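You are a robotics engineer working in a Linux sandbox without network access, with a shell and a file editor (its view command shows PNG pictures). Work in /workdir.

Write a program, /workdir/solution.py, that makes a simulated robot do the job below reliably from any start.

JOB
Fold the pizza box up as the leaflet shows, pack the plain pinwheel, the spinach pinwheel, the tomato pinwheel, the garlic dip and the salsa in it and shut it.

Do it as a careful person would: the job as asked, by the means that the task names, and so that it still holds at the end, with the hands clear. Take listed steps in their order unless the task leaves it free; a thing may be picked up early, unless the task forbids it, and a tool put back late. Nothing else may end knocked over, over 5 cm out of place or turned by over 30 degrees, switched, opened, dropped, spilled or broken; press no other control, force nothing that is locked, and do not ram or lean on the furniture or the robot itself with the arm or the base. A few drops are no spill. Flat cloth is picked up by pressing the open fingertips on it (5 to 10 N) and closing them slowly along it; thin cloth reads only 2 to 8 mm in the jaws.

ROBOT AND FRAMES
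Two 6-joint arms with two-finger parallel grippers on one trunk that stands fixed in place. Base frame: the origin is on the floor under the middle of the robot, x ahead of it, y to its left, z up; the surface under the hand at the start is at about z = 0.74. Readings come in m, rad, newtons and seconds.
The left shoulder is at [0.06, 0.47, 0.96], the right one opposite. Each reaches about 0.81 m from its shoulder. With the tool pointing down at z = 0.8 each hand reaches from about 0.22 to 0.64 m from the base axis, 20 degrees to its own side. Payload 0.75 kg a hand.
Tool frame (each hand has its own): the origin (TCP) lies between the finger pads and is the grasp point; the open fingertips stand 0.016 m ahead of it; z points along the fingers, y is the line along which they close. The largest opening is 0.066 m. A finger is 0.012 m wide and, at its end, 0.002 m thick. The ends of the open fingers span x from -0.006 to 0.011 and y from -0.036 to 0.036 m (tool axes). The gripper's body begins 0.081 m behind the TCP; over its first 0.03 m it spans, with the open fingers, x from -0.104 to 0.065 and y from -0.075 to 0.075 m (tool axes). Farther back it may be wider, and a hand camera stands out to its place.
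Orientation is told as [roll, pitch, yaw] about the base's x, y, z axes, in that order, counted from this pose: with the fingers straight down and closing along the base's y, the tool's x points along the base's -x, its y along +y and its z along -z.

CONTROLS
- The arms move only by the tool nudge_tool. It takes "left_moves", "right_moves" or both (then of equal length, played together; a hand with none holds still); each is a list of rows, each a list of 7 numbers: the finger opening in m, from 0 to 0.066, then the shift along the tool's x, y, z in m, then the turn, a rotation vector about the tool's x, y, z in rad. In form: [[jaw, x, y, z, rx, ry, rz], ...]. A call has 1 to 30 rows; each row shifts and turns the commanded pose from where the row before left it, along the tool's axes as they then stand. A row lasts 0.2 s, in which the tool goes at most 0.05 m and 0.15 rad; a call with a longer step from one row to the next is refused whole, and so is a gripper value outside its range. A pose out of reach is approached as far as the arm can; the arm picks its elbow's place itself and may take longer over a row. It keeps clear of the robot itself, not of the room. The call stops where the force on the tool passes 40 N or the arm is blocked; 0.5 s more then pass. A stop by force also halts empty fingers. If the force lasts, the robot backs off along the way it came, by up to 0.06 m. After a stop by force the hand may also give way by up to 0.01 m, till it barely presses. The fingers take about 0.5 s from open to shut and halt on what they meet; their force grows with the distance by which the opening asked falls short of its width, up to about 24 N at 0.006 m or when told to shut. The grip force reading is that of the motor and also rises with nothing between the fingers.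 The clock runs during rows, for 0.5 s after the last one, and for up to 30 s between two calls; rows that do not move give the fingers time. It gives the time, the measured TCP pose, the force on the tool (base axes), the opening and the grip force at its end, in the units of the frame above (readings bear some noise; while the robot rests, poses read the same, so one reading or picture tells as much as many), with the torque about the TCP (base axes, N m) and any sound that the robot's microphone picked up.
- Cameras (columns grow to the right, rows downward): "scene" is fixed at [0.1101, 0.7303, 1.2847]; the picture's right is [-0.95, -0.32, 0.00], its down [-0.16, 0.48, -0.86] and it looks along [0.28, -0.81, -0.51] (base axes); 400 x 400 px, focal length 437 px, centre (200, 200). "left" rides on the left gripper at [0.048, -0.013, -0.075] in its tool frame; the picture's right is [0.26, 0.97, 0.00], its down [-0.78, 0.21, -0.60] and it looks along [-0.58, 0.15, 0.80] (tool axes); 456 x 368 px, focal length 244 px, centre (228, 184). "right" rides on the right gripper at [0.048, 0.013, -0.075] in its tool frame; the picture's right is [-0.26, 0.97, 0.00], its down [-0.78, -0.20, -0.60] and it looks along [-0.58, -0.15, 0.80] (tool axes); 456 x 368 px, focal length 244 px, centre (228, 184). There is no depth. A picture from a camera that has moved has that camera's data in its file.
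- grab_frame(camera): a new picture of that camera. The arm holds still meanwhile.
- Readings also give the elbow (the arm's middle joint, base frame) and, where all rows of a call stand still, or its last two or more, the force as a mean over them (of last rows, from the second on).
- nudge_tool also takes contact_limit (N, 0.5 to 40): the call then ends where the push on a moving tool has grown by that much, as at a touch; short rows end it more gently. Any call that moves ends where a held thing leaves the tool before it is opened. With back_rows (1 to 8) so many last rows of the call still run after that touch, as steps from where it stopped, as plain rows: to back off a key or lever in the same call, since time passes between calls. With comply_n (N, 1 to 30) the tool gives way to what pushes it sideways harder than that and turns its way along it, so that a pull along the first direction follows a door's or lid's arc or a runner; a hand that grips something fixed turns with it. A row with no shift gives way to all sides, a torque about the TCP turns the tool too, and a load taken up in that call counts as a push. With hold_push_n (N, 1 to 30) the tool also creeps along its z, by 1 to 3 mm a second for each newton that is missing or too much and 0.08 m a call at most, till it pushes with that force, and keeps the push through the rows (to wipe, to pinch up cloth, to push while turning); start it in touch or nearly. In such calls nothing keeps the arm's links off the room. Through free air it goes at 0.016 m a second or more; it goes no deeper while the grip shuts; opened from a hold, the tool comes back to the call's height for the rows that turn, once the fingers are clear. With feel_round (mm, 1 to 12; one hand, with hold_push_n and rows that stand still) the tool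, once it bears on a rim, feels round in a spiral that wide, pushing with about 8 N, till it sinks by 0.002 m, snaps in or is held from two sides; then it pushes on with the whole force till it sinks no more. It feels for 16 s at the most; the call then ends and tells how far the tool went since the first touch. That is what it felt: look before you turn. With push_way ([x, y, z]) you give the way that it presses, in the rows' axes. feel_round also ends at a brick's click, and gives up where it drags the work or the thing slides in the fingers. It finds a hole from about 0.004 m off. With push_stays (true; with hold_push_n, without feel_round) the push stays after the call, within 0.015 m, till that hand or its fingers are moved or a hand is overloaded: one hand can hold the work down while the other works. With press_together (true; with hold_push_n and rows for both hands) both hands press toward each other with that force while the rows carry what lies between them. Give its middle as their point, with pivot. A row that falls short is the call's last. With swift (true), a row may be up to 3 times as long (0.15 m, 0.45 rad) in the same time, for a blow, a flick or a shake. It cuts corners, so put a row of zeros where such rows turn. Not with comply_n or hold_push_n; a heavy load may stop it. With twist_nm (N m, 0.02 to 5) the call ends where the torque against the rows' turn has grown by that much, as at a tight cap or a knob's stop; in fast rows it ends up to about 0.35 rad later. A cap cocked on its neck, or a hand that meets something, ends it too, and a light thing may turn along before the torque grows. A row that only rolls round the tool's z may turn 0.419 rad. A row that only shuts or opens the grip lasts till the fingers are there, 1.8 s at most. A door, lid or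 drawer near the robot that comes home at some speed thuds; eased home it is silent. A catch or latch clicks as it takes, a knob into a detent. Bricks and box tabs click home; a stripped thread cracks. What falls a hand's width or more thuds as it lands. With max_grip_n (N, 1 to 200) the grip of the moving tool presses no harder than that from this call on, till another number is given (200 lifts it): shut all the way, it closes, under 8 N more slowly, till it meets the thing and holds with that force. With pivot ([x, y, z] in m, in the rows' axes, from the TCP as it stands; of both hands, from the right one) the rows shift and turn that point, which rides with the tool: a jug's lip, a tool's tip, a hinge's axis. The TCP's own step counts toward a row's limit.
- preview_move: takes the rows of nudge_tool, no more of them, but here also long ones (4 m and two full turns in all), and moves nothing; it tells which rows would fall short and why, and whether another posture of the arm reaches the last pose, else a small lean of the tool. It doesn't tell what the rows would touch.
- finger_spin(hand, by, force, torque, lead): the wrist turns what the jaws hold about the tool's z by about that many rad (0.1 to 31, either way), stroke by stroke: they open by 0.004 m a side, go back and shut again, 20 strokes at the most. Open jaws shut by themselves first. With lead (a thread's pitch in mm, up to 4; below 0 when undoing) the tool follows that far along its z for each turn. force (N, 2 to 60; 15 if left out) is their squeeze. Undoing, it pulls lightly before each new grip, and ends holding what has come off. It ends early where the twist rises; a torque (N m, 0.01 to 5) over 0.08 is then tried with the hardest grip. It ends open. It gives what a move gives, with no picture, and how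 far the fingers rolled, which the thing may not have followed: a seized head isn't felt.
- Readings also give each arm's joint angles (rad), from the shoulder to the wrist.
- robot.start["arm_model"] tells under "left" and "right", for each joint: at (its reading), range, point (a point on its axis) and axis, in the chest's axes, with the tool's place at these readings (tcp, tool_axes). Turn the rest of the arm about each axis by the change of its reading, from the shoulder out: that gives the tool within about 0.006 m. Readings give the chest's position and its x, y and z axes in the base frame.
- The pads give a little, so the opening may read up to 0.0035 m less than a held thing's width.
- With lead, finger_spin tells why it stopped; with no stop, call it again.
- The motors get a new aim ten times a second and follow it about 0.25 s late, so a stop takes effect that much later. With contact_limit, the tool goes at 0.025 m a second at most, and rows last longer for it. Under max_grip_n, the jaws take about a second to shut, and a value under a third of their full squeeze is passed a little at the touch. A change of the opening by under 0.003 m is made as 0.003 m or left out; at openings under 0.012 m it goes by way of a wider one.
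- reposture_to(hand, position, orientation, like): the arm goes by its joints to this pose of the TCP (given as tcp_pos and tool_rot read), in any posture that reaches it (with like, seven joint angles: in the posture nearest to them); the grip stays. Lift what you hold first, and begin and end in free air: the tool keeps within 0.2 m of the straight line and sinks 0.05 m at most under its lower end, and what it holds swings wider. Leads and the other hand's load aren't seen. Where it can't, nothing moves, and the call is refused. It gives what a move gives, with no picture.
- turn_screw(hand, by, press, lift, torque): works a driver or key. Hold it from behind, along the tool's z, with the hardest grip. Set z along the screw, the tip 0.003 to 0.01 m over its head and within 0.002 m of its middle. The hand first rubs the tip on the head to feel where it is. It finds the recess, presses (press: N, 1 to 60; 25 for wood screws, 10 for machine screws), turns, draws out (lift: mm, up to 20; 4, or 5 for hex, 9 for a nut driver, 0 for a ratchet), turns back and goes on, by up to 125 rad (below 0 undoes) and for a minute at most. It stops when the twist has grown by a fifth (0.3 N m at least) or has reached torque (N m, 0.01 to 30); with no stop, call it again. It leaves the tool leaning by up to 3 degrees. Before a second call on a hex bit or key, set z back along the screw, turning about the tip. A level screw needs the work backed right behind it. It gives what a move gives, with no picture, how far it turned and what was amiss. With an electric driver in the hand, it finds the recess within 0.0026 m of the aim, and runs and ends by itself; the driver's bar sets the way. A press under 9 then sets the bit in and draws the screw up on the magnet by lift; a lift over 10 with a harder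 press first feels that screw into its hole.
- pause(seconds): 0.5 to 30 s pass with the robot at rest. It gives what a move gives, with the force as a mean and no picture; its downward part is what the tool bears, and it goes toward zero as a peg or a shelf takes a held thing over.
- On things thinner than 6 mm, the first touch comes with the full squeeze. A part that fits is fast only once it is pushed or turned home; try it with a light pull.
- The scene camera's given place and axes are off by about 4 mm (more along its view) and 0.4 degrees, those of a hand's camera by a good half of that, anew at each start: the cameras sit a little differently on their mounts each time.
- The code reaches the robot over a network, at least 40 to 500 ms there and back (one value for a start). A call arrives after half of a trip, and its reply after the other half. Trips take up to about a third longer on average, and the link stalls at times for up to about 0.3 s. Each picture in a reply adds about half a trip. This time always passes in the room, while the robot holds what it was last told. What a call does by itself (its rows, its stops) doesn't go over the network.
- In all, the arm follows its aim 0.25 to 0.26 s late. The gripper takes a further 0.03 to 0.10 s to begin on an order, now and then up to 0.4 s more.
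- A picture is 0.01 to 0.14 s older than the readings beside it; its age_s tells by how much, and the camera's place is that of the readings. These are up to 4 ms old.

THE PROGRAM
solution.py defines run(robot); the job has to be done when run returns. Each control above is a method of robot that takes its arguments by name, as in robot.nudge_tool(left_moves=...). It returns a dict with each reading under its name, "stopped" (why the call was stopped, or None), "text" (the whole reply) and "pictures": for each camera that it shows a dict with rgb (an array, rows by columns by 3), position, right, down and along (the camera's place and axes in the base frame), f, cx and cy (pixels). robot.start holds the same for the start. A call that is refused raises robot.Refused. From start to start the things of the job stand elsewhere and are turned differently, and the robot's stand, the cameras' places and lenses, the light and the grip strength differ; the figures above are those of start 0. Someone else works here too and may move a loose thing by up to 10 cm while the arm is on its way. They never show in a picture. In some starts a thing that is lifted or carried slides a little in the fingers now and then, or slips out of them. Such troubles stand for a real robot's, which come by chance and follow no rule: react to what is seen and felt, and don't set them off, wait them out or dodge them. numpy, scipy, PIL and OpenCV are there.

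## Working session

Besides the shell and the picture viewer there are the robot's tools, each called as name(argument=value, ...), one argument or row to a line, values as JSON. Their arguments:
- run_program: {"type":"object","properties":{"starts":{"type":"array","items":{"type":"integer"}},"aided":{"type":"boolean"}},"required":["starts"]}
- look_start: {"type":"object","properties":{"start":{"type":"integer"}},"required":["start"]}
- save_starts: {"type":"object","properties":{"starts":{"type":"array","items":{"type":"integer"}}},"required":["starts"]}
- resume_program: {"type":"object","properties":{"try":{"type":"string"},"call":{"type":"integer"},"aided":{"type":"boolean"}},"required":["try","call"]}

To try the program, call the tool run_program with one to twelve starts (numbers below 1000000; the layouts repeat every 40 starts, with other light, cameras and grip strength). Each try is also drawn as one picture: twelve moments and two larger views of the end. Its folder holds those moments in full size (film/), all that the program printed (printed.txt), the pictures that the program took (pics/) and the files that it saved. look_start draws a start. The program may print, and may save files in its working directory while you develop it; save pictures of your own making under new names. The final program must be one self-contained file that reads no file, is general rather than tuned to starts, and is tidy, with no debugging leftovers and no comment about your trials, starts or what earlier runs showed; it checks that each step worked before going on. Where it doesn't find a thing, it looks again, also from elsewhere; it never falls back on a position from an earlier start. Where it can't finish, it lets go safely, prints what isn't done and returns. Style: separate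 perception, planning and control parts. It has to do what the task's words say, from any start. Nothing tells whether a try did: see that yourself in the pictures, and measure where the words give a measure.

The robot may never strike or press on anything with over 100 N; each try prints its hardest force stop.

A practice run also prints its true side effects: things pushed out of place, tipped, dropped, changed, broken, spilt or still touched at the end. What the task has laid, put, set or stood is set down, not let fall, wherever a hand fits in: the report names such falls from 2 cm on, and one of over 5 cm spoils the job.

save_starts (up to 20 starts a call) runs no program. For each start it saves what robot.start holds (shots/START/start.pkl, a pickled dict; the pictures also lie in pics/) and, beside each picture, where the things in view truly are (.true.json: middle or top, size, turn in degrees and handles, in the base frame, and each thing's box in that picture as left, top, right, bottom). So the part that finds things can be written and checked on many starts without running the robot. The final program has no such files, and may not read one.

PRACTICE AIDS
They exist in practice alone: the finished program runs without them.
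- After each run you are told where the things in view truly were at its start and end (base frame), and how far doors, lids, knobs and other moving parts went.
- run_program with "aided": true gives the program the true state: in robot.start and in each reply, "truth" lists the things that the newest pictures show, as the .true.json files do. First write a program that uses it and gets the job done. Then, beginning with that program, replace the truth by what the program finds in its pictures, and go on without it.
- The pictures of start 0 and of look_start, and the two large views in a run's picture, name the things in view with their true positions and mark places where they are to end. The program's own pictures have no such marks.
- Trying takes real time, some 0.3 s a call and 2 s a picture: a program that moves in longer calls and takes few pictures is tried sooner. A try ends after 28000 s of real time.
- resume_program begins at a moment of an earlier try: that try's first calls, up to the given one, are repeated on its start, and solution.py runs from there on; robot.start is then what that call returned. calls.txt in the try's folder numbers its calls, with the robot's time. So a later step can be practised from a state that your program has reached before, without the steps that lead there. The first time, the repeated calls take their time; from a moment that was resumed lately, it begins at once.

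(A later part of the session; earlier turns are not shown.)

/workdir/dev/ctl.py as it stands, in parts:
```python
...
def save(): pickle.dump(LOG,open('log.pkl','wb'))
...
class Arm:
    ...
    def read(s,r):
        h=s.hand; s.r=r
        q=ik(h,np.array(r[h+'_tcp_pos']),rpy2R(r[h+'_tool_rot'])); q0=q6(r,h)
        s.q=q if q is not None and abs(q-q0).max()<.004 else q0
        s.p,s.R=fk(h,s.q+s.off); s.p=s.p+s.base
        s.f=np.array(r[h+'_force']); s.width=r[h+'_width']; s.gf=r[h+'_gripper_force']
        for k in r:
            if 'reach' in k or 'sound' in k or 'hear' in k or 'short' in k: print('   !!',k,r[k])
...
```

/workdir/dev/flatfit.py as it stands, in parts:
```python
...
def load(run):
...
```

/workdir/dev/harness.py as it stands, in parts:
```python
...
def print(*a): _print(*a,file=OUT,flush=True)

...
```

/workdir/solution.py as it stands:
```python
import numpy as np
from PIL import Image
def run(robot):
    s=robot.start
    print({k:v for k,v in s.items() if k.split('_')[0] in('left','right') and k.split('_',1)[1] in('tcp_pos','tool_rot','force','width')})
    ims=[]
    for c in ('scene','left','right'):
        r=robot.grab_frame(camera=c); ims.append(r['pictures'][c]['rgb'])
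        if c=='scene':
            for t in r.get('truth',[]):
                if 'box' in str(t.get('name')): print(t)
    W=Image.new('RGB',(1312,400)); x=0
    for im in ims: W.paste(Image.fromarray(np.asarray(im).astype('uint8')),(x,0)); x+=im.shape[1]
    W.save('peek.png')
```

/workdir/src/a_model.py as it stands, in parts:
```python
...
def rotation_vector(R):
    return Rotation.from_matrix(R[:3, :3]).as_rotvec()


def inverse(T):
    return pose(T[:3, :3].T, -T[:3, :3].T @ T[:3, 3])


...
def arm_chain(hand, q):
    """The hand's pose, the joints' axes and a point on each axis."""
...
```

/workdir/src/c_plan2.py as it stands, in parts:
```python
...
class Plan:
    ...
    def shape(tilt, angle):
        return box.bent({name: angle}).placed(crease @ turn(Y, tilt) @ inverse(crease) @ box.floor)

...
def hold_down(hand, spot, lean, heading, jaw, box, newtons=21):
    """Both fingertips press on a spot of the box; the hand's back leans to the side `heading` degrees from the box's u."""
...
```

View /workdir/tmp/a.png

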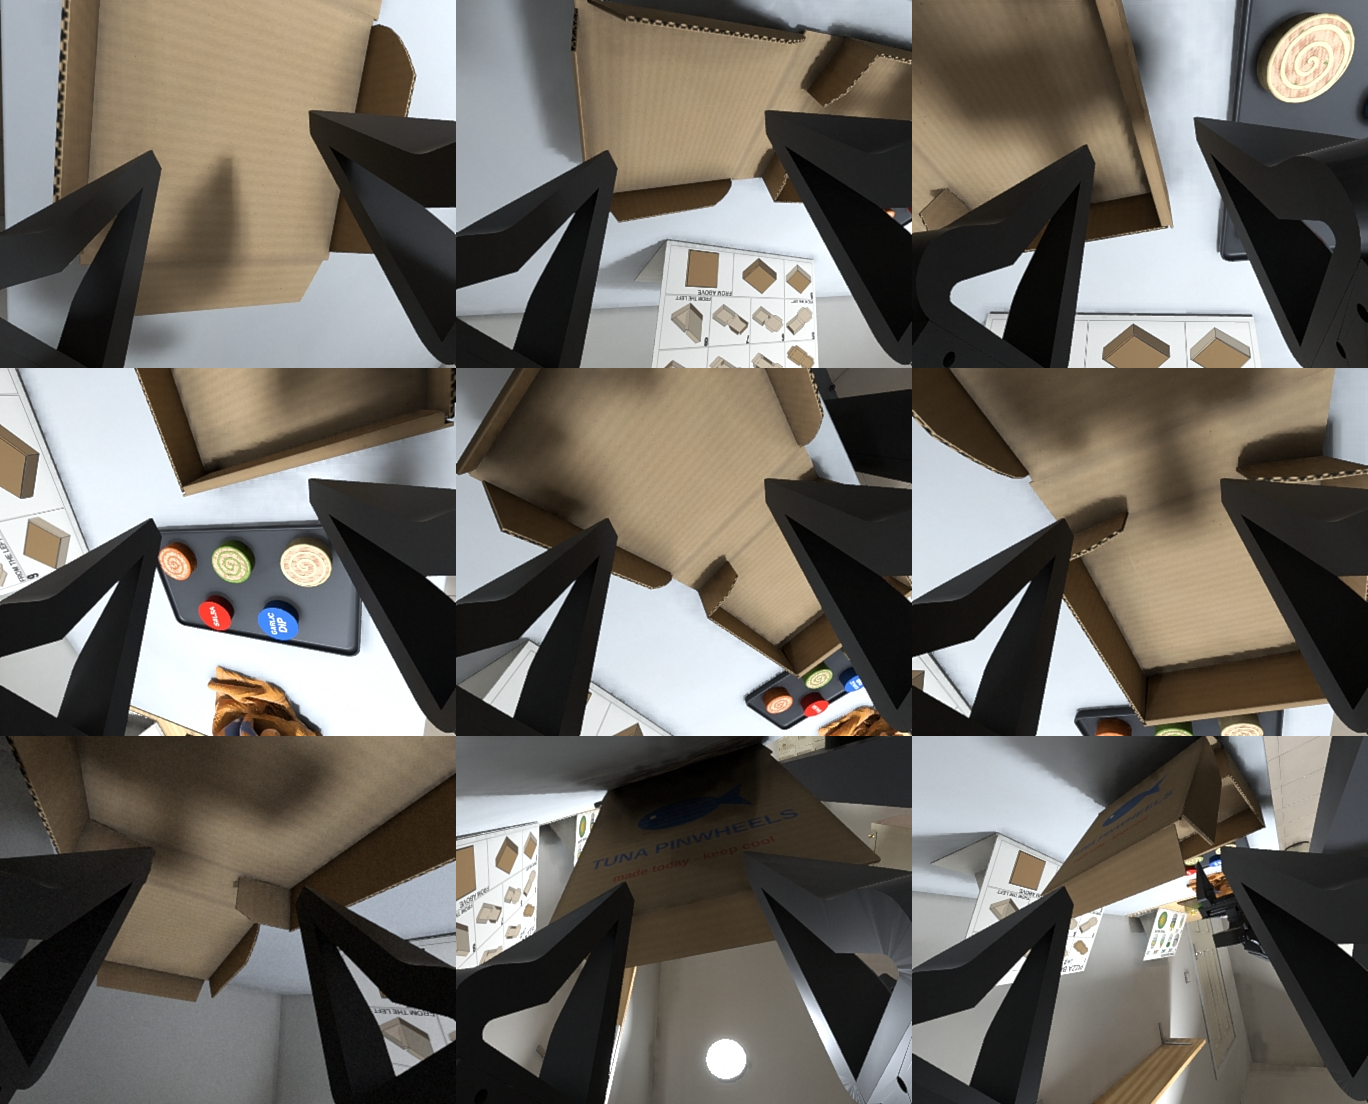

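```bash
cd /workdir; python3 - <<'E'
for s in range(1012,1024):
    L=[l.split() for l in open(f'/workdir/runs/092_start{s}/calls.txt')]
    L=[l for l in L if l[0].isdigit()]
    print(s,' '.join(f"{b[0]}:{float(b[1])-float(a[1])-0.5:.0f}" for a,b in zip(L,L[1:]) if b[3]=='pause'))
E
ls runs/080_start32 runs/077_start200 2>/dev/null | head -20; cat dev/mk.py; cat dev/h5.py; ls dev
```

```text
1012 82:8 119:12 129:12 160:8 190:12 210:10 223:10 249:10 334:1 356:4 372:4 388:10 396:1 407:10 415:1 424:10 432:1 447:1 466:15 486:1 507:15 524:10 538:10 546:1 560:10 575:10 590:10 603:10 618:10
1013 64:8 104:12 159:8 202:12 222:10 243:10 259:10 356:1 370:4 387:4 411:10 419:1 434:1 452:15 467:1 486:15 507:10 524:10 532:1 546:10 560:1 657:5 668:10 675:10
1014 86:8 117:12 155:8 184:12 203:10 216:10 242:10 337:1 358:4 377:4 396:10 404:1 419:1 439:15 457:1 480:15 497:10 510:10 526:1 636:5 644:10
1015 99:8 139:12 168:8 199:12 220:10 232:10 258:10 354:1 368:4 385:4 408:10 416:1 431:1 449:15 465:1 487:15 504:10 519:10 537:1 639:5 647:10
1016 84:8 130:12 159:8 177:8 208:12 228:10 242:10 267:10 347:1 361:4 379:4 406:10 414:1 430:1 449:15 466:1 483:15 500:10 515:10 529:1 627:5 635:10
1017 86:8 114:12 153:8 182:12 204:10 216:10 245:10 441:1 456:1 470:4 486:4 514:10 522:1 537:1 557:15 572:1 595:15 610:10 625:10 638:1 736:5 744:10
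1018 78:8 119:12 140:8 180:12 200:10 211:10 228:10 326:1 340:4 357:4 386:10 394:1 408:1 431:15 448:1 466:15 481:10 494:10 508:1 602:5 611:10
1019 62:8 107:12 141:8 170:12 189:10 202:10 229:10 333:1 355:4 373:4 389:10 397:1 406:10 414:1 429:1 452:15 469:1 490:15 507:10 515:1 529:10 544:10 557:10 572:10 587:10 604:10
1020 80:8 111:12 132:8 175:12 194:10 205:10 229:10 309:1 331:4 349:4 369:10 377:1 391:1 409:15 427:1 445:15 464:10 477:10 489:1 593:5 603:10
1021 80:8 109:12 178:8 227:12 247:10 260:10 289:10 363:1 377:4 396:4 431:10 439:1 454:1 472:15 490:1 508:15 531:10 545:10 553:1 567:10 580:1 682:5 692:10
1022 79:8 116:12 166:8 195:12 214:10 225:10 253:10 351:1 365:4 383:4 412:10 420:1 435:1 455:15 471:1 494:15 511:10 524:10 532:1 544:10 556:1 652:5 662:10
1023 80:8 118:12 147:8 175:12 195:10 206:10 230:10 317:1 339:4 358:4 379:10 387:1 402:1 422:15 439:2 457:15 478:10 493:10 505:1 601:5 609:10 616:10 623:10 630:10
runs/077_start200:
calls.txt
cp_a.pkl
cp_b.pkl
cp_c.pkl
cp_d.pkl
cp_e.pkl
cp_f.pkl
cp_g.pkl
cp_h.pkl
cp_s.pkl
film.png
out.txt
printed.txt
solution.py

runs/080_start32:
calls.txt
cp_a.pkl
cp_b.pkl
import sys,glob,base64,pickle,py_compile
# mk.py exp.py [run checkpoint]
src=''.join(open(f).read() for f in sorted(glob.glob('/workdir/src/*.py')))
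res=''
if len(sys.argv)>2:
    d=glob.glob(f'/workdir/runs/{int(sys.argv[2].split("_")[0]):03d}_start{sys.argv[2].split("_")[1] if "_" in sys.argv[2] else "*"}')[0]
    b=open(f'{d}/cp_{sys.argv[3]}.pkl','rb').read()
    if len(sys.argv)>4:
        st=pickle.loads(b); n=st['n']=int(sys.argv[4]); L=[l for l in pickle.load(open(d+'/log.pkl','rb')) if 'x' in l and l['n']>n][0]
        st['tracker'].update(state=L['x'],covariance=L['P'],rival={}); st['arms']={h:{} for h in st['arms']}; st['true']=('Box',L['floor'],L['angles']); b=pickle.dumps(st)
    res=base64.b64encode(b).decode(); print('resume',d.split('/')[-1],pickle.loads(b)['n'])
open('/workdir/solution.py','w').write(src+open('/workdir/dev/harness.py').read()+f'RESUME="{res}"\n'+''.join(open('/workdir/dev/'+f+'.py').read() for f in sys.argv[1].split('+')))
py_compile.compile('/workdir/solution.py',doraise=True)
def run(robot):
    W=begin(robot,Job); QUIET[0]=True; TALK[0]=False; LIMIT[0]=SPY.t+2600
    stages=[('s',W.get_bearings),('a',W.raise_sides),('b',partial(W.turn_ears_in,'front')),('c',W.roll_front_wall),('d',partial(W.turn_ears_in,'back')),
            ('e',W.raise_lid_flaps),('f',W.raise_back_wall),('g',W.pack),('h',W.shut)]
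    if 'e' in getattr(W,'done',''): W.bends_owed=dict.fromkeys(WINGS,0)
    try:
        for name,f in stages:
            if name in getattr(W,'done',''): continue
            ONLY[:]=[] if name in 'sabc' else ["FBE","NBE","BW","L","FWi","NWi","FL"]
            f(); snap(); W.done=getattr(W,'done','')+name; print(SPY.n,'DONE',name,'t=%.0f'%SPY.t,describe(truth()),goods(W) if name in 'gh' else ''); checkpoint(name,W)
        W.clear_hands(); snap(); print('END',describe(truth()))
    except (Trouble,Enough) as t: print('TROUBLE',repr(t))
    finally: savelog()
bias.py
build.sh
ctl.py
e1.py
e10.py
e11.py
e2.py
e3.py
e4.py
e5.py
e6.py
e7.py
e8.py
e9.py
ed.py
f1.py
f2.py
f3.py
f4.py
f5.py
f6.py
f7.py
f8.py
flatfit.py
g1.py
h1.py
h10.py
h11.py
h12.py
h13.py
h2.py
h20.py
h21.py
h22.py
h23.py
h3.py
h4.py
h5.py
h6.py
h7.py
h8.py
h9.py
harness.py
hl.py
jumps.py
kin.py
lib.py
mk.py
mont.py
moves.py
o.sh
outl.py
p.py
peek.py
replay.py
rolls.py
shots.py
show.py
shutlog.py
sim.py
sq.py
tray.py
two.py
wings.py
wings2.py
wings3.py
wt.py
```

```bash
cd /workdir; ls runs/*/log.pkl | wc -l; for d in runs/07[5-7]_* runs/080_* runs/082_*; do grep -E "DONE [def] " $d/out.txt | sed 's/.*DONE //' | tr '\n' '|' | sed "s/^/$(basename $d | sed s/_start/_/) /" | sed -E 's/t=[0-9]+ //g; s/ ?\[[^]]*\]//g; s/ (FWi|NWi|FL)[0-9-]+//g'; echo; done | cut -c1-170; cat dev/harness.py
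```

```text
88
075_121 d FBE=85 NBE=84 |
075_123 d FBE=85 NBE=82 |
075_124 d FBE=85 NBE=85 |e BW=23 FL=83 FBE=86 FWi=82 NBE=85 NWi=86 |f BW=39 L=7 FL=83 FBE=86 FWi=82 NBE=86 NWi=86 |
075_126 d FBE=84 NBE=81 |e BW=15 FL=83 FBE=85 FWi=82 NBE=81 NWi=86 |f BW=39 L=8 FL=83 FBE=86 FWi=82 NBE=85 NWi=86 |
075_127 d FBE=85 NBE=83 |e BW=27 L=2 FL=83 FBE=86 FWi=83 NBE=83 NWi=84 |f BW=39 L=8 FL=83 FBE=87 FWi=83 NBE=85 NWi=84 |
075_128 d FBE=85 NBE=84 |e BW=25 L=-7 FL=82 FBE=85 FWi=83 NBE=85 NWi=84 |f BW=39 L=9 FL=82 FBE=86 FWi=83 NBE=86 NWi=84 |
075_130 d FBE=85 NBE=78 |e BW=23 FL=82 FBE=86 FWi=84 NBE=80 NWi=86 |f BW=38 L=8 FL=82 FBE=86 FWi=84 NBE=85 NWi=86 |
075_131 d FBE=86 NBE=84 |e BW=26 L=-4 FL=82 FBE=86 FWi=83 NBE=83 NWi=86 |f BW=40 L=10 FL=82 FBE=87 FWi=83 NBE=85 NWi=86 |
075_134 d FBE=85 NBE=84 |e BW=24 FL=83 FBE=86 FWi=85 NBE=84 NWi=85 |f BW=39 L=9 FL=83 FBE=87 FWi=85 NBE=86 NWi=85 |
075_135 d FBE=85 NBE=81 |e BW=26 L=-6 FL=83 FBE=85 FWi=83 NBE=81 NWi=87 |f BW=39 L=10 FL=83 FBE=86 FWi=83 NBE=85 NWi=87 |
075_137 d FBE=86 NBE=80 |e BW=10 FL=84 FBE=86 FWi=83 NBE=80 NWi=84 |f BW=40 L=8 FL=84 FBE=87 FWi=82 NBE=80 NWi=84 |
075_139 d FBE=85 NBE=82 |e BW=25 FL=82 FBE=86 FWi=83 NBE=82 NWi=85 |f BW=39 L=9 FL=82 FBE=86 FWi=83 NBE=85 NWi=85 |
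076_161 d FBE=84 NBE=84 |e BW=20 FL=83 FBE=84 FWi=86 NBE=84 NWi=87 |f BW=38 L=10 FL=83 FBE=85 FWi=86 NBE=85 NWi=87 |

076_174 d FBE=85 NBE=82 |e BW=24 FL=83 FBE=86 FWi=87 NBE=82 NWi=86 |f BW=39 L=8 FL=83 FBE=87 FWi=87 NBE=86 NWi=86 |
076_177 d FBE=85 NBE=83 |e BW=25 L=-6 FL=83 FBE=86 FWi=87 NBE=83 NWi=87 |f BW=39 L=7 FL=83 FBE=87 FWi=87 NBE=86 NWi=87 |
076_20 d FBE=85 NBE=84 |e BW=24 FL=83 FBE=86 FWi=85 NBE=84 NWi=87 |f BW=40 FL=83 FBE=86 FWi=85 NBE=85 NWi=87 |
076_21 d FBE=85 NBE=84 |e BW=26 FL=82 FBE=86 FWi=86 NBE=86 NWi=86 |f BW=39 L=8 FL=82 FBE=87 FWi=86 NBE=86 NWi=86 |
076_22 d FBE=85 NBE=84 |e BW=26 L=-8 FL=83 FBE=86 FWi=87 NBE=84 NWi=87 |f BW=40 L=11 FL=83 FBE=87 FWi=87 NBE=85 NWi=87 |
076_23 d FBE=85 NBE=85 |e BW=27 FL=82 FBE=86 FWi=86 NBE=85 NWi=85 |f BW=40 L=10 FL=82 FBE=87 FWi=86 NBE=86 NWi=85 |
076_24 d FBE=84 NBE=84 |e BW=27 FL=81 FBE=84 FWi=86 NBE=84 NWi=86 |f BW=40 L=9 FL=81 FBE=85 FWi=86 NBE=86 NWi=86 |
076_25 d FBE=86 NBE=82 |e BW=23 L=-8 FL=83 FBE=86 FWi=87 NBE=82 NWi=87 |f BW=40 L=9 FL=83 FBE=87 FWi=87 NBE=85 NWi=87 |
076_26 d FBE=85 NBE=79 |e BW=19 FL=82 FBE=85 FWi=87 NBE=80 NWi=86 |f BW=39 L=10 FL=82 FBE=86 FWi=87 NBE=85 NWi=86 |
076_27 d FBE=85 NBE=80 |e BW=22 FL=83 FBE=84 FWi=87 NBE=81 NWi=87 |f BW=39 L=10 FL=83 FBE=85 FWi=87 NBE=85 NWi=87 |
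077_200 d FBE=85 NBE=80 |e BW=17 L=6 FL=79 FBE=84 FWi=86 NBE=80 NWi=87 |f BW=38 L=8 FL=79 FBE=85 FWi=86 NBE=85 NWi=87 |
077_201 d FBE=84 NBE=84 |e BW=22 FL=85 FBE=85 FWi=87 NBE=84 NWi=87 |f BW=39 L=10 FL=85 FBE=86 FWi=87 NBE=86 NWi=87 |
077_202 d FBE=85 NBE=79 |e BW=17 L=5 FL=83 FBE=86 FWi=87 NBE=79 NWi=86 |f BW=38 L=16 FL=83 FBE=87 FWi=87 NBE=85 NWi=86 |
077_203 d FBE=85 NBE=84 |e BW=26 L=-7 FL=83 FBE=87 FWi=86 NBE=85 NWi=87 |f BW=40 L=10 FL=83 FBE=88 FWi=86 NBE=85 NWi=87 |
077_204 d FBE=85 NBE=83 |e BW=20 FL=83 FBE=86 FWi=87 NBE=84 NWi=86 |f BW=39 L=8 FL=83 FBE=86 FWi=87 NBE=86 NWi=86 |
077_205 d FBE=85 NBE=80 |e BW=17 L=3 FL=82 FBE=86 FWi=86 NBE=80 NWi=86 |f BW=39 L=3 FL=82 FBE=87 FWi=86 NBE=85 NWi=86 |
077_207 d FBE=84 NBE=83 |e BW=22 FL=82 FBE=84 FWi=87 NBE=84 NWi=87 |f BW=40 L=10 FL=82 FBE=85 FWi=87 NBE=85 NWi=87 |
077_209 d FBE=85 NBE=79 |e BW=19 L=5 FL=83 FBE=86 FWi=87 NBE=80 NWi=86 |f BW=39 L=14 FL=83 FBE=87 FWi=87 NBE=85 NWi=86 |
077_212 d FBE=85 NBE=84 |e BW=27 FL=82 FBE=86 FWi=87 NBE=84 NWi=87 |f BW=40 L=9 FL=82 FBE=87 FWi=87 NBE=85 NWi=87 |
077_213 d FBE=85 NBE=81 |e BW=24 L=-4 FL=83 FBE=86 FWi=86 NBE=82 NWi=86 |f BW=38 L=-5 FL=83 FBE=87 FWi=86 NBE=86 NWi=86 |
077_216 d FBE=85 NBE=84 |e BW=24 FL=82 FBE=86 FWi=86 NBE=84 NWi=87 |f BW=39 L=9 FL=82 FBE=86 FWi=86 NBE=86 NWi=87 |
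077_218 d FBE=86 NBE=81 |e BW=20 FL=83 FBE=86 FWi=85 NBE=81 NWi=87 |f BW=38 FL=83 FBE=87 FWi=85 NBE=85 NWi=87 |
080_112 d FBE=84 NBE=80 |e BW=21 FL=83 FBE=84 FWi=86 NBE=80 NWi=87 |f BW=38 L=6 FL=83 FBE=85 FWi=86 NBE=85 NWi=87 |
080_218 d FBE=86 NBE=82 |e BW=26 FL=82 FBE=86 FWi=86 NBE=83 NWi=87 |f BW=39 L=9 FL=82 FBE=87 FWi=86 NBE=86 NWi=87 |
080_29 d FBE=85 NBE=84 |e BW=24 FL=83 FBE=87 FWi=87 NBE=85 NWi=87 |f BW=40 L=9 FL=83 FBE=88 FWi=87 NBE=86 NWi=87 |
080_32 d FBE=84 NBE=83 |e BW=26 L=-7 FL=84 FBE=87 FWi=87 NBE=84 NWi=87 |f BW=39 L=8 FL=84 FBE=88 FWi=87 NBE=85 NWi=87 |
080_36 d FBE=85 NBE=84 |e BW=30 FL=82 FBE=85 FWi=86 NBE=86 NWi=86 |f BW=40 L=10 FL=82 FBE=85 FWi=86 NBE=86 NWi=86 |
080_38 d FBE=86 NBE=84 |e BW=23 L=-3 FL=83 FBE=87 FWi=86 NBE=85 NWi=86 |f BW=39 L=8 FL=83 FBE=88 FWi=86 NBE=85 NWi=86 |
080_69 d FBE=84 NBE=84 |e BW=25 FL=83 FBE=84 FWi=87 NBE=84 NWi=86 |f BW=39 L=9 FL=83 FBE=86 FWi=87 NBE=86 NWi=86 |
080_72 d FBE=85 NBE=82 |e BW=23 FL=82 FBE=86 FWi=86 NBE=82 NWi=87 |f BW=39 L=9 FL=82 FBE=87 FWi=86 NBE=85 NWi=87 |
082_203 d FBE=85 NBE=81 |e BW=23 FL=83 FBE=85 FWi=87 NBE=81 NWi=87 |f BW=39 L=10 FL=83 FBE=85 FWi=87 NBE=85 NWi=87 |
082_207 d FBE=85 NBE=83 |e BW=20 L=-2 FL=83 FBE=85 FWi=87 NBE=82 NWi=87 |f BW=39 L=10 FL=83 FBE=86 FWi=87 NBE=85 NWi=87 |

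082_268 d FBE=85 NBE=82 |e BW=24 FL=83 FBE=85 FWi=85 NBE=82 NWi=86 |f BW=38 L=6 FL=83 FBE=86 FWi=85 NBE=85 NWi=86 |
082_270 d FBE=85 NBE=79 |e BW=16 L=5 FL=79 FBE=84 FWi=86 NBE=79 NWi=87 |f BW=36 L=5 FL=79 FBE=85 FWi=86 NBE=85 NWi=87 |
082_275 d FBE=85 NBE=82 |e BW=21 FL=84 FBE=84 FWi=87 NBE=82 NWi=87 |f BW=38 L=8 FL=84 FBE=86 FWi=87 NBE=86 NWi=87 |
082_276 d FBE=85 NBE=79 |e BW=21 FL=82 FBE=86 FWi=87 NBE=80 NWi=86 |f BW=39 FL=82 FBE=87 FWi=87 NBE=85 NWi=86 |
082_38 d FBE=85 NBE=81 |e BW=21 FL=84 FBE=86 FWi=87 NBE=81 NWi=86 |f BW=39 L=9 FL=84 FBE=87 FWi=87 NBE=86 NWi=86 |


# ---- dev harness
import pickle,base64,time
np.set_printoptions(precision=1,suppress=True,linewidth=170)
LOG=[]; LIMIT=[1800]
class Enough(Exception): pass
def tname(n): return 'pizza box '+n.replace('far ','left ').replace('near ','right ').replace('wing','lid wing').replace('flap','lid flap')
SHORT={n:''.join(w[0] for w in n.split()).upper() for n in CREASES}; SHORT.update({'far wing':'FWi','near wing':'NWi','flap':'FL'})
class Spy:
    def __init__(s,robot,n=0):
        s.robot,s.start,s.Refused,s.n=robot,robot.start,robot.Refused,n; s.truth={}; s.seen=[]; s.note(robot.start)
    def note(s,r):
        if r.get('truth') is not None:
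            s.seen=[t['name'] for t in r['truth']]
            for t in r['truth']: s.truth[t['name']]=t
        s.t=r.get('t',getattr(s,'t',0))
        for k in r:
            if 'reach' in k or 'sound' in k or 'hear' in k or 'short' in k: print('   !!',s.n,k[:40],str(r[k])[:80])
        if r.get('stopped'): print('   STOP',s.n,r['stopped'][:120])
    def __getattr__(s,k):
        def f(**kw):
            if s.t>LIMIT[0]: raise Enough()
            r=getattr(s.robot,k)(**kw); s.n+=1; s.note(r); return r
        return f
def true_box(spy,old):
    ang={n:spy.truth[tname(n)]['now'] if tname(n) in spy.seen else old.angles[n] for n in CREASES}
    B=Box(np.eye(4),ang); P=[];Q=[]
    if 'pizza box' in spy.seen: P.append([0,0,0]);Q.append(spy.truth['pizza box']['centre'])
    F=B.frames()
    for n in CREASES:
        if tname(n) in spy.seen and all(tname(m) in spy.seen for m in lineage(n)[1:-1]) and 'ear' not in n and 'wing' not in n:
            P.append(F[n][:3,3]);Q.append(spy.truth[tname(n)]['pivot'])
    if not P: return Box(old.floor,ang)
    P,Q=np.array(P,float),np.array(Q); T=old.floor.copy(); b=spy.truth['pizza box']
    flat='pizza box' in spy.seen and b['tilt']==0 and b['centre'][2]<.7425
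    if 'pizza box' in spy.seen:
        y=np.radians(b['yaw']+180)
        if flat or abs(np.angle(np.exp(1j*(y-np.arctan2(T[1,0],T[0,0])))))>.05: T[:3,:3]=spin(Z*y)
    R=Rotation.align_vectors(np.r_[Q-Q.mean(0),T[:3,:3].T*.02],np.r_[P-P.mean(0),np.eye(3)*.02])[0].as_matrix()
    if flat: R=spin(Z*np.arctan2(R[1,0],R[0,0]))
    T=pose(R,Q.mean(0)-R@P.mean(0))
    if flat: T[2,3]=TABLE+CARD*MM/2
    return Box(T,ang)
ONLY=[]
def describe(B):
    e=Rotation.from_matrix(B.floor[:3,:3]).as_euler('xyz',degrees=True); p=B.floor[:3,3]*1e3
    return '[%.0f %.0f %.1fd'%(p[0],p[1],e[2])+(' z%.0f r%.0f p%.0f'%(p[2]-741.3,e[0],e[1]) if abs(e[:2]).max()>.5 or p[2]>743 else '')+'] '+' '.join('%s=%.0f'%(SHORT[n],a) for n,a in B.angles.items() if abs(a)>=2 and (not ONLY or SHORT[n] in ONLY))
def tips(A,B):
    T=inverse(B.floor)@A.pose
    return ' '.join('(%.0f %.0f %.1f)'%tuple(apply(T,[0,sg*A.width/2*MM,0])*1e3+[0,0,1.3]) for sg in((-1,1) if A.width>4 else (0,)))
TRUE=[Box(on_table(.35,-.15,0),{n:0 for n in CREASES})]
def truth():
    if SPY.truth: TRUE[0]=true_box(SPY,TRUE[0])
    return TRUE[0]
def rep(tag,A):
    B=truth()
    print(SPY.n,tag,A.hand[0],'w%.1f g%.0f'%(A.width,A.squeeze),tips(A,B if SPY.truth else A.tracker.box),describe(B) if SPY.truth else ''); return B
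def snap(cam='scene',tag=''):
    LOG.append(dict(kind='shot',tag=tag,cam=cam,pic=SPY.grab_frame(camera=cam)['pictures'][cam]))
def checkpoint(name,W):
    W.right.wait(.5)
    st=dict(n=SPY.n,truth=SPY.truth,true=TRUE[0],tracker={k:v for k,v in W.tracker.__dict__.items() if k not in('last','free_views')},things=W.room.things,
            W={k:v for k,v in W.__dict__.items() if k not in('tracker','arms','left','right','room','view','views_of_goods')},
            arms={h:{k:v for k,v in a.__dict__.items() if k not in('robot','tracker','reply','partner')} for h,a in W.arms.items()})
    pickle.dump(plain(st),open(f'cp_{name}.pkl','wb'))
def plain(o):
    if isinstance(o,Box): return ('Box',o.floor,o.angles)
    if isinstance(o,dict): return {k:plain(v) for k,v in o.items()}
    return o
def unplain(o):
    if isinstance(o,tuple) and len(o)==3 and isinstance(o[0],str) and o[0]=='Box': return Box(*o[1:])
    if isinstance(o,dict): return {k:unplain(v) for k,v in o.items()}
    return o
def begin(robot,make):
    global SPY
    st=unplain(pickle.loads(base64.b64decode(RESUME))) if RESUME else None
    SPY=Spy(robot,st['n'] if st else 0)
    if st: SPY.start={**robot.start,'pictures':{h:dict(right=X,down=Y,along=Z,position=X,f=1,cx=1,cy=1,rgb=np.zeros((2,2,3))) for h in SIGN}}
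    W=make(SPY)
    if st:
        SPY.truth={**st['truth'],**SPY.truth}; TRUE[0]=st['true']
        W.tracker.__dict__.update(st['tracker']); W.room.things={k:[(*b,False)[:4] for b in t] for k,t in st['things'].items()}; W.__dict__.update(st['W']); W.tried=Counter(W.tried)
        if not W.tracker.lookalikes: W.tracker.lookalikes=[f for k,t in W.room.things.items() for b in t for f in faces(inverse(b[0]),-b[1]/MM,b[1]/MM)]
        for h,a in W.arms.items(): a.__dict__.update({k:v for k,v in st['arms'][h].items() if k!='lost'})
    return W
def savelog(): pickle.dump(LOG,open('log.pkl','wb'))
_play=Arm._play
def play(s,rows,**o):
    if not rows: return True
    m=min(joint_margin(r[0]) for r in rows)
    if m<.02: print('   LIMIT',np.degrees(min((r[0] for r in rows),key=joint_margin)))
    ok=_play(s,rows,**o); LOG.append(dict(kind='move',hand=s.hand,n=SPY.n,q=s.q,aim=s.aim_q,heading=s.heading,trim=s.trim.copy(),push=s.push,rows=len(rows),w=s.width,g=s.squeeze,err=(s.pose-s.aim)[:3,3]*1e3,f=s.reply[s.hand+'_force'])); return ok
Arm._play=play
_sight=Tracker.sight
def sight(s,*a): SPY.shot=a; return _sight(s,*a)
Tracker.sight=sight
_correct=Tracker.correct
QUIET=[False]
def correct(s,si,search=0.):
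    x,P,rv=s.state.copy(),s.covariance.copy(),dict(s.rival); t=time.process_time(); v=_correct(s,si,search); t=time.process_time()-t; B=truth(); E=s._box(s.last.state)
    d=inverse(B.floor)@E.floor
    bad=' '.join('%s=%.0f%+.0f~%.0f'%(SHORT[n],B.angles[n],E.angles[n]-B.angles[n],s.doubt(s.bends([n]))) for n in CREASES if abs(E.angles[n]-B.angles[n])>2.5)
    tag='%s %s%s m%.0f s%.1f z%.0f'%(si.hand[0],v[:4],'*' if search else '',s.last.matched,s.last.stray,s.last.surprise)+(' err %.0f %.0f %.1fd %s'%(*(E.floor-B.floor)[:2,3]*1e3,np.degrees(np.arctan2(d[1,0],d[0,0])),bad) if SPY.truth else ' '+describe(E))
    if not QUIET[0] or v!=FITS: print(SPY.n,'  #%d'%sum(l['kind']=='shot' for l in LOG),tag)
    LOG.append(dict(kind='shot',tag=tag,cam=si.hand,args=SPY.shot[:4],pic=dict(rgb=SPY.shot[4]),x=x,P=P.astype('f8'),search=search,alike=s.lookalikes,rival=rv,fit=s.last.state.copy(),white=s.white[si.hand],mount=s.mount[si.hand],lens=s.lens[si.hand],floor=B.floor,angles=B.angles,n=SPY.n,cpu=t,
                    truth={n:SPY.truth[n] for n in SPY.seen if 'pizza' not in n}))
    return v
Tracker.correct=correct
TALK=[True]; FINE=[99]
def lead(arm,way,**o):
    n=FINE[0] if len(way)>8 else 99
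    for k in range(0,max(len(way),1),n):
        ok=arm.follow(way[k:k+n],**o)
        if TALK[0] and way: rep('   .',arm)
        if not ok: break
    if not ok: raise Trouble(f"the {arm.hand} hand was stopped")
Hands.lead=staticmethod(lead)
_doing=Hands.doing
def doing(s,action,slip,creases,or_else=()):
    sp,o,h=s.room.choose(action,s.box)
    def nm(o): return o and o.func.__name__+str([tuple(a) if isinstance(a,Grasp) else a.func.__name__ if isinstance(a,partial) else a for a in o.args if not isinstance(a,np.ndarray)]).replace("'","").replace('right, ','')
    print(SPY.n,'==',nm(o),nm(h) or '','spare %.0f t=%.0f'%(sp,SPY.t),describe(truth()) if SPY.truth and not TALK[0] else ''); return _doing(s,action,slip,creases,or_else)
Hands.doing=doing
_insist=Arm.insist
def insist(s,way,most):
    f=s.follow
    def follow(w,**o):
        r=f(w,**o); TALK[0] and rep('   i e%.0f,%.0f,%.0f F%.0f,%.0f,%.0f'%(*(s.aim-s.pose)[:3,3]*1e3,*s.push[0]),s); return r
    s.follow=follow
    try: return _insist(s,way,most)
    finally: del s.follow
Arm.insist=insist
_print=print; OUT=open('out.txt','w')
def print(*a): _print(*a,file=OUT,flush=True)

def goods(W):
    B=truth(); o=[]
    for n in GOODS:
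        t=SPY.truth.get(n)
        if t:
            c=np.array(t['centre']); l=apply(inverse(B.floor),c)*1e3
            o.append('%s'%n[:2]+('[%.0f %.0f %.0f]'%(*l[:2],c[2]*1e3-740) if abs(l[:2]).max()<100 else '(%.0f %.0f %.0f)'%(*c[:2]*1e3,c[2]*1e3-740))+(' tilt%.0f'%t['tilt'] if t['tilt'] else ''))
    return ' '.join(o)
_name_discs=name_discs
def name_discs(discs,known):
    f=_name_discs(discs,known); SPY.discs=discs,f; return f
_spot=Workplace.spot
def spot(s,*a):
    r=_spot(s,*a); d,f=SPY.discs; LOG[-1]['discs']=[tuple(x) for x in d]
    if not QUIET[0] or TALK[0]: print(SPY.n,'  spot',' '.join('%s%.2f'%(n[:2],f[n].roundness)+('(%.0f,%.0f)'%tuple((s.goods[n]-SPY.truth[n]['centre'])[:2]*1e3) if n in SPY.truth else '') for n in r),'| other',' '.join('%.2f'%x.roundness for x in d if not any(x is y for y in f.values()) and x.roundness>.5))
    return r
Workplace.spot=spot
_ferry=Hands.ferry
def ferry(s,n):
    print(SPY.n,'== ferry',n,'t=%.0f'%SPY.t)
    try: return _ferry(s,n)
    finally: print('    ',goods(s))
Hands.ferry=ferry
_held=Hands._feel_for
def held(s,n):
    if TALK[0] and n in SPY.truth: print('     held w%.1f g%.1f'%(s.left.width,s.left.squeeze),np.round(apply(inverse(s.left.pose),SPY.truth[n]['centre'])*1e3),'tilt',SPY.truth[n]['tilt'],'z%.0f'%(SPY.truth[n]['centre'][2]*1e3-740))
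    return _held(s,n)
Hands._feel_for=held
def wall(tag,A):
    a=[SPY.truth[tname(n)]['now'] for n in ('front wall','wall top','inner wall')]; h=np.radians(np.cumsum(a)); L=np.array([48.9,6.9,50.1]); B=truth()
    T=inverse(B.floor)@A.pose
    print(SPY.n,tag,'w%.1f g%.0f'%(A.width,A.squeeze),'%.1f %.1f %.1f'%tuple(a),'tab v%.1f z%.1f'%(101.6+L@np.cos(h),L@np.sin(h)),tips(A,B),'lean%.0f'%np.degrees(np.arcsin(-T[1,2])),'' if all(tname(n) in SPY.seen for n in ('front wall','wall top','inner wall')) else 'STALE', 'z%.0f'%(B.floor[2,3]*1e3-741.3) if B.floor[2,3]>.743 else '')
_latch=Hands._latch
def latch(s,A,plan):
    if not SPY.truth: return _latch(s,A,plan)
    g=A.grip
    def grip(*a): r=g(*a); wall('   grip%s'%(a and a[0] or ''),A); return r
    A.grip=grip
    try: return _latch(s,A,plan)
    finally: del A.grip; wall('   latched',A)
Hands._latch=latch

_bend_wing=Hands.bend_wing
def bend_wing(s,wing,held=True):
    if not SPY.truth: return _bend_wing(s,wing,held)
    A=s.right; log=[]; a=lambda n:SPY.truth[tname(n)]['now'] if tname(n) in SPY.seen else np.nan
    def ang(T): d=-(inverse(s.box.crease(wing))@T)[:3,2]; return np.degrees(np.arctan2(d[2],d[0]))
    def note(): 
        if A.width<9: log.append('%.0f/%.1f/%.1f w%.1f'%(ang(A.aim),ang(A.pose),a(wing),A.width))
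    f,w=A.follow,A.wait
    def follow(*x,**o): r=f(*x,**o); note(); return r
    def wait(x): w(x); note(); log.append('g%.0f slope%.0f'%(A.squeeze,a('back wall')+a('lid')))
    A.follow,A.wait=follow,wait
    try: return _bend_wing(s,wing,held)
    finally: del A.follow,A.wait; print('    WING',wing,' | '.join(log),'=> %.1f'%a(wing))
Hands.bend_wing=bend_wing
```

```bash
cd /workdir; cat > tmp/t_nbe.py <<'E'
import glob,pickle,re,numpy as np
exec(''.join(open(f).read() for f in sorted(glob.glob('/workdir/src/*.py'))))
np.set_printoptions(precision=0,suppress=True,linewidth=170)
rows=[]
for d in sorted(glob.glob('/workdir/runs/07[5-7]_*')+glob.glob('/workdir/runs/08[02]_*')):
    try: t=open(d+'/out.txt').read(); L=pickle.load(open(d+'/log.pkl','rb'))
    except Exception: continue
    m=re.search(r'(\d+) DONE d .*NBE=(\d+)',t)
    if not m: continue
    o=[x for x in re.finditer(r'(\d+) == handling\[\(near back ear, ([^)]*)\).*?\] (hold_down.*?\]) spare (-?\d+) t=\d+ (\[.*?\])',t) if int(x[1])<int(m[1])][-1]
    mv=[l for l in L if l['kind']=='move' and int(o[1])<l['n']<int(m[1]) and l['hand']=='right' and l['w']<10]
    top=mv[1]; 
    a=lambda q:arm_chain('right',q)[0]
    lag=np.degrees(a(top['q'])[:3,:3]@rotation_vector(inverse(a(top['q']))@a(top['aim'])))
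    turned=np.degrees(np.linalg.norm(rotation_vector(inverse(a(mv[0]['q']))@a(top['q']))))
    end=re.search(r'DONE d t=\d+ (\[.*?\])',t)[1]
    rows.append((int(m[2]),d.split('/')[-1].replace('_start','_'),o[2].replace(' ','').replace(',None',''),'sp'+o[4],o[5],end,'w%.1f %.1f'%(mv[0]['w'],top['w']),'g%.0f'%top['g'],'turn%.0f'%turned,'lagz%.0f'%lag[2]))
for r in sorted(rows): print(*r)
E
python3 tmp/t_nbe.py
```

```text
(no output)
```

```bash
cd /workdir; ls runs/*/log.pkl | sed 's/runs.//; s/.log.pkl//; s/_start/_/' | tr '\n' ' '; grep -B1 -A3 "near back ear, 36" runs/080_start32/out.txt | cut -c1-250; df -h /workdir | tail -1
```

```text
005_0 005_3 005_9 006_3 006_9 007_9 008_9 009_9 010_9 011_9 012_9 013_9 014_9 015_9 016_9 017_9 018_9 019_9 020_9 021_9 022_9 023_9 024_9 025_9 026_9 027_9 028_9 029_9 030_9 031_9 032_9 033_9 034_9 035_9 036_9 037_9 038_9 039_9 040_9 041_9 042_4 044_4 045_4 046_4 048_4 049_4 050_3 051_0 052_0 053_0 054_0 055_0 056_0 057_0 058_0 059_0 060_0 061_0 062_0 063_13 063_16 065_8 066_8 067_8 070_81 071_81 072_81 073_81 074_81 079_21 079_218 079_29 079_32 083_146 083_207 083_26 083_270 083_276 083_66 085_1002 085_1010 085_277 091_1002 091_1010 091_137 091_277 091_32 091_57 357 == handling[(far back ear, 36, 4, 1, 90, None), bend] hold_down[left, (-30, 38, 1.3), 32, 90, 66.0] spare 14 t=922 [387 -155 -0.8d] FBE=-3 NBE=-3
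377 == handling[(near back ear, 36, -4, 1, -102, None), bend] hold_down[left, (45, 22, 1.3), 39, 112, 66.0] spare 8 t=990 [387 -154 -1.1d] FBE=84 NBE=-3
403 DONE d t=1062 [392 -158 3.6d] FBE=84 NBE=83 
404 == handling[(front wall, 27, 0, 1, 0, None), slide]  spare 14 t=1065 [392 -158 3.6d] FBE=84 NBE=83
414 == handling[(front wall, 27, 0, -1, 0, None), tip]  spare 14 t=1095 [388 -105 -0.3d] FBE=84 NBE=83
/dev/vda        252G  3.2G   78G   4% /
```

```bash
cd /workdir; cat > tmp/t_nbe.py <<'E'
import glob,re,numpy as np
rows=[]
for d in sorted(glob.glob('/workdir/runs/07[5-7]_*')+glob.glob('/workdir/runs/08[02]_*')):
    try: t=open(d+'/out.txt').read()
    except Exception: continue
    m=re.search(r'(\d+) DONE d t=\d+ \[(\S+) (\S+) (\S+?)d.*NBE=(\d+)',t)
    if not m: continue
    o=[x for x in re.finditer(r'(\d+) == handling\[\(near back ear, 36, -4, ([^)]*), None\).*?\] hold_down\[left, (.*?), 66.0\] spare (-?\d+) t=\d+ \[(\S+) (\S+) (\S+?)d',t) if int(x[1])<int(m[1])][-1]
    rows.append((int(m[5]),d.split('/')[-1].replace('_start','_')[1:],o[2].replace(' ',''),o[3].replace(' ','').replace(',1.3',''),'sp'+o[4],o[5],o[6],o[7],'dyaw %.1f'%(float(m[4])-float(o[7]))))
for i,r in enumerate(sorted(rows)): print(*r,end=' | ' if i%2==0 else '\n')
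E
python3 tmp/t_nbe.py
```

```text
78 75_130 1,-102 (45,22),39,112 sp5 376 -155 -0.9 dyaw 3.3 | 79 76_26 1,-102 (45,22),39,112 sp14 374 -148 5.4 dyaw 1.9
79 77_202 1,-102 (45,22),39,112 sp13 381 -109 3.2 dyaw 3.4 | 79 77_209 1,-102 (45,22),39,112 sp12 372 -101 -0.0 dyaw 4.3
79 82_270 1,-102 (45,22),39,112 sp6 376 -151 -0.3 dyaw 4.3 | 79 82_276 1,-102 (45,22),39,112 sp11 372 -146 -0.8 dyaw 5.1
80 75_137 1,-102 (45,22),39,112 sp10 395 -133 -0.5 dyaw 3.9 | 80 76_27 1,-102 (45,22),39,112 sp11 381 -98 0.2 dyaw 6.0
80 77_200 1,-102 (45,22),39,112 sp11 375 -106 -0.8 dyaw 4.9 | 80 77_205 1,-102 (45,22),39,112 sp11 396 -134 -1.1 dyaw 4.7
80 80_112 1,-102 (45,22),39,112 sp11 401 -135 -0.5 dyaw 5.6 | 81 75_126 1,-102 (45,22),39,112 sp12 385 -101 -0.2 dyaw 4.7
81 75_135 1,-102 (40,36),37,98 sp13 386 -105 6.1 dyaw 2.2 | 81 77_213 1,-102 (45,22),39,112 sp6 379 -159 -1.1 dyaw 4.4
81 77_218 1,-102 (45,22),39,112 sp8 384 -156 -0.6 dyaw 3.8 | 81 82_203 1,-102 (45,22),39,112 sp12 369 -103 -0.4 dyaw 5.7
81 82_38 1,-102 (45,22),39,112 sp8 378 -151 -0.0 dyaw 3.8 | 82 75_123 1,-102 (45,22),39,112 sp10 375 -150 0.2 dyaw 4.6
82 75_139 1,-102 (45,22),39,112 sp13 376 -100 0.4 dyaw 8.1 | 82 76_174 1,-102 (40,36),37,98 sp12 378 -97 0.4 dyaw 1.6
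82 76_25 1,-102 (40,36),37,98 sp10 367 -156 -0.6 dyaw 3.1 | 82 80_218 1,-102 (45,22),39,112 sp7 385 -155 -0.7 dyaw 4.7
82 80_72 1,-102 (45,22),39,112 sp11 382 -154 -0.4 dyaw 5.4 | 82 82_268 1,-102 (45,22),39,112 sp10 389 -140 -0.5 dyaw 4.5
82 82_275 1,-102 (45,22),39,112 sp13 378 -102 0.1 dyaw 5.1 | 83 75_127 1,-102 (40,36),37,98 sp14 374 -100 0.2 dyaw 0.6
83 76_177 1,-102 (45,22),39,112 sp13 398 -125 -0.5 dyaw 4.6 | 83 77_204 1,-102 (45,22),39,112 sp6 383 -158 -0.0 dyaw 4.9
83 77_207 1,-102 (40,36),37,98 sp13 373 -100 0.0 dyaw 1.1 | 83 80_32 1,-102 (45,22),39,112 sp8 387 -154 -1.1 dyaw 4.7
83 82_207 1,-102 (40,36),37,98 sp12 372 -103 0.2 dyaw 1.6 | 84 75_121 1,-102 (40,36),37,98 sp13 374 -102 -0.0 dyaw 1.4
84 75_128 1,-102 (40,36),37,98 sp12 361 -156 -0.7 dyaw 1.6 | 84 75_131 1,-102 (40,36),37,98 sp12 377 -152 4.8 dyaw 1.0
84 75_134 1,-102 (40,36),37,98 sp11 374 -99 -0.2 dyaw 0.6 | 84 76_161 1,-102 (40,36),37,98 sp12 375 -129 4.1 dyaw 0.3
84 76_20 1,-102 (40,36),37,98 sp12 378 -97 0.6 dyaw 0.5 | 84 76_21 1,-102 (40,36),37,98 sp11 376 -102 0.0 dyaw 0.4
84 76_22 1,-102 (40,36),37,98 sp7 376 -154 0.3 dyaw 1.5 | 84 76_24 1,-102 (40,36),37,98 sp12 374 -97 1.0 dyaw 0.9
84 77_201 1,-102 (45,22),39,112 sp12 372 -102 0.5 dyaw 8.2 | 84 77_203 1,-102 (40,36),37,98 sp12 373 -156 3.9 dyaw 1.2
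84 77_212 1,-102 (40,36),37,98 sp12 370 -143 3.2 dyaw 1.6 | 84 77_216 1,-102 (40,36),37,98 sp11 374 -144 1.1 dyaw 1.5
84 80_29 1,-102 (45,22),39,112 sp13 373 -99 0.6 dyaw 4.4 | 84 80_36 1,-102 (40,36),37,98 sp10 387 -137 -0.2 dyaw 0.9
84 80_38 1,-102 (40,36),37,98 sp11 380 -153 5.4 dyaw 1.3 | 84 80_69 1,-102 (40,36),37,98 sp11 380 -97 0.8 dyaw 1.0
85 75_124 1,-102 (40,36),37,98 sp12 377 -152 0.2 dyaw 0.9 | 85 76_23 1,-102 (40,36),37,98 sp7 378 -151 0.0 dyaw 1.8
```

```bash
cd /workdir; cat > dev/peek.py <<'E'
import numpy as np
from PIL import Image
def run(robot):
    ims=[]; seen={}
    for c in ('scene','left','right'):
        r=robot.grab_frame(camera=c); ims.append(r['pictures'][c]['rgb'])
        for t in r.get('truth',[]):
            if 'box' in t['name']: seen[t['name'][10:]]=t.get('now',(t.get('yaw'),t.get('tilt')))
    print(seen)
    W=Image.new('RGB',(1312,400)); x=0
    for im in ims: W.paste(Image.fromarray(np.asarray(im).astype('uint8')),(x,0)); x+=im.shape[1]
    W.save('peek.png')
E
cp dev/peek.py solution.py
```

```text
(no output)
```

resume_program(
  try="092_start1019",
  call=389,
  aided=true,
)

```text
start 1019: the program ran to its end; ended at 970 s after 3 calls; force stops 0; side effects: pizza box front is still touched; pizza box inner is still touched; picture: runs/094_start1019/film.png
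truly, at the start (base frame, m): pizza box middle [0.352, -0.148, 0.741], turned 169.0 degrees; plain pinwheel middle [0.298, 0.127, 0.754], turned 83.0 degrees; pizza box inside top [0.352, -0.149, 0.743], turned 169.0 degrees; spinach pinwheel middle [0.383, 0.116, 0.754], turned 153.0 degrees; tomato pinwheel middle [0.467, 0.105, 0.754], turned -137.0 degrees; garlic dip middle [0.349, 0.203, 0.754], turned -97.0 degrees; salsa middle [0.438, 0.192, 0.754], turned -97.0 degrees; black serving tray middle [0.388, 0.157, 0.746], turned -97.0 degrees; pizza box right side middle [0.233, -0.124, 0.741], turned to 0.0 degrees (shut 90.0, open 0.0); pizza box right front ear middle [0.259, 0.001, 0.741], turned to -0.0 degrees (shut 90.0, open 0.0); pizza box front wall middle [0.377, -0.024, 0.741], turned to -0.0 degrees (shut 90.0, open 0.0); small orange t-shirt middle [0.422, 0.418, 0.772], its own corners (two of the hem, then the upper outer ends) [[0.501, 0.423, 0.741], [0.429, 0.415, 0.741], [0.372, 0.517, 0.741], [0.477, 0.342, 0.741]], the middle of its top edge [0.338, 0.441, 0.745], 20% lying open; pizza box wall top middle [0.382, 0.003, 0.741], turned to -0.0 degrees (shut 90.0, open 0.0); pizza box inner wall middle [0.388, 0.03, 0.741], turned to 0.0 degrees (shut 90.0, open 0.0); pizza box right back ear middle [0.209, -0.247, 0.741], turned to 0.0 degrees (shut 90.0, open 0.0); pizza box back wall middle [0.327, -0.272, 0.741], turned to -0.0 degrees (shut 90.0, open 0.0)
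truly, at the end (base frame, m): pizza box middle [0.37, -0.26, 0.832], turned -173.0 degrees; plain pinwheel middle [0.297, 0.131, 0.754], turned 82.0 degrees; pizza box inside top [0.37, -0.262, 0.832], turned -173.0 degrees; spinach pinwheel middle [0.381, 0.119, 0.754], turned 152.0 degrees; garlic dip middle [0.349, 0.206, 0.754], turned -98.0 degrees; salsa middle [0.438, 0.194, 0.754], turned -98.0 degrees; pizza box inner wall middle [0.366, -0.223, 0.923], turned to 94.2 degrees (shut 90.0, open 0.0); pizza box wall top middle [0.368, -0.24, 0.94], turned to 86.3 degrees (shut 90.0, open 0.0); pizza box front wall middle [0.365, -0.218, 0.928], turned to 90.5 degrees (shut 90.0, open 0.0); pizza box right side middle [0.276, -0.291, 0.847], turned to 89.0 degrees (shut 90.0, open 0.0); pizza box left side middle [0.468, -0.268, 0.847], turned to 89.1 degrees (shut 90.0, open 0.0); pizza box lid middle [0.394, -0.465, 0.741], turned to 12.3 degrees (shut 90.0, open 0.0); pizza box right lid wing middle [0.284, -0.482, 0.742], turned to 0.3 degrees (shut 90.0, open 0.0); small orange t-shirt middle [0.422, 0.418, 0.772], its own corners (two of the hem, then the upper outer ends) [[0.501, 0.423, 0.741], [0.429, 0.415, 0.741], [0.372, 0.517, 0.741], [0.477, 0.342, 0.741]], the middle of its top edge [0.338, 0.441, 0.745], 20% lying open; pizza box leaflet middle [0.739, -0.227, 0.873], turned -78.0 degrees; pizza box lid flap middle [0.407, -0.581, 0.742], turned to 0.2 degrees (shut 90.0, open 0.0)
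truly, parts that move: pizza box right side turns from 90 (shut) to 0 (open) degrees: 0 at the start, -0.1 to 142.7 on the way, 89 at the end; pizza box right front ear turns from 90 (shut) to 0 (open) degrees: -0 at the start, -14 to 144.5 on the way, 90 at the end; pizza box front wall turns from 90 (shut) to 0 (open) degrees: -0 at the start, -0 to 92.2 on the way, 90.5 at the end; pizza box wall top turns from 90 (shut) to 0 (open) degrees: -0 at the start, -0 to 94.2 on the way, 86.3 at the end; pizza box inner wall turns from 90 (shut) to 0 (open) degrees: 0 at the start, 0 to 109.7 on the way, 94.2 at the end; pizza box right back ear turns from 90 (shut) to 0 (open) degrees: 0 at the start, -16.6 to 133.1 on the way, 85 at the end; pizza box back wall turns from 90 (shut) to 0 (open) degrees: -0 at the start, -3 to 0.5 on the way, -0 at the end; pizza box left side turns from 90 (shut) to 0 (open) degrees: 0 at the start, -0.2 to 144.9 on the way, 89.1 at the end
{'': (-173.0, 52), 'inside': (-173.0, None), 'inner wall': 94.2, 'wall top': 86.3, 'front wall': 90.5, 'right front ear': 90.0, 'left front ear': 90.0, 'right side': 89.0, 'left side': 89.1, 'right back ear': 85.0, 'left back ear': 85.1, 'lid': 12.3, 'right lid wing': 0.3, 'leaflet': (-78.0, 0), 'lid flap': 0.2}
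```

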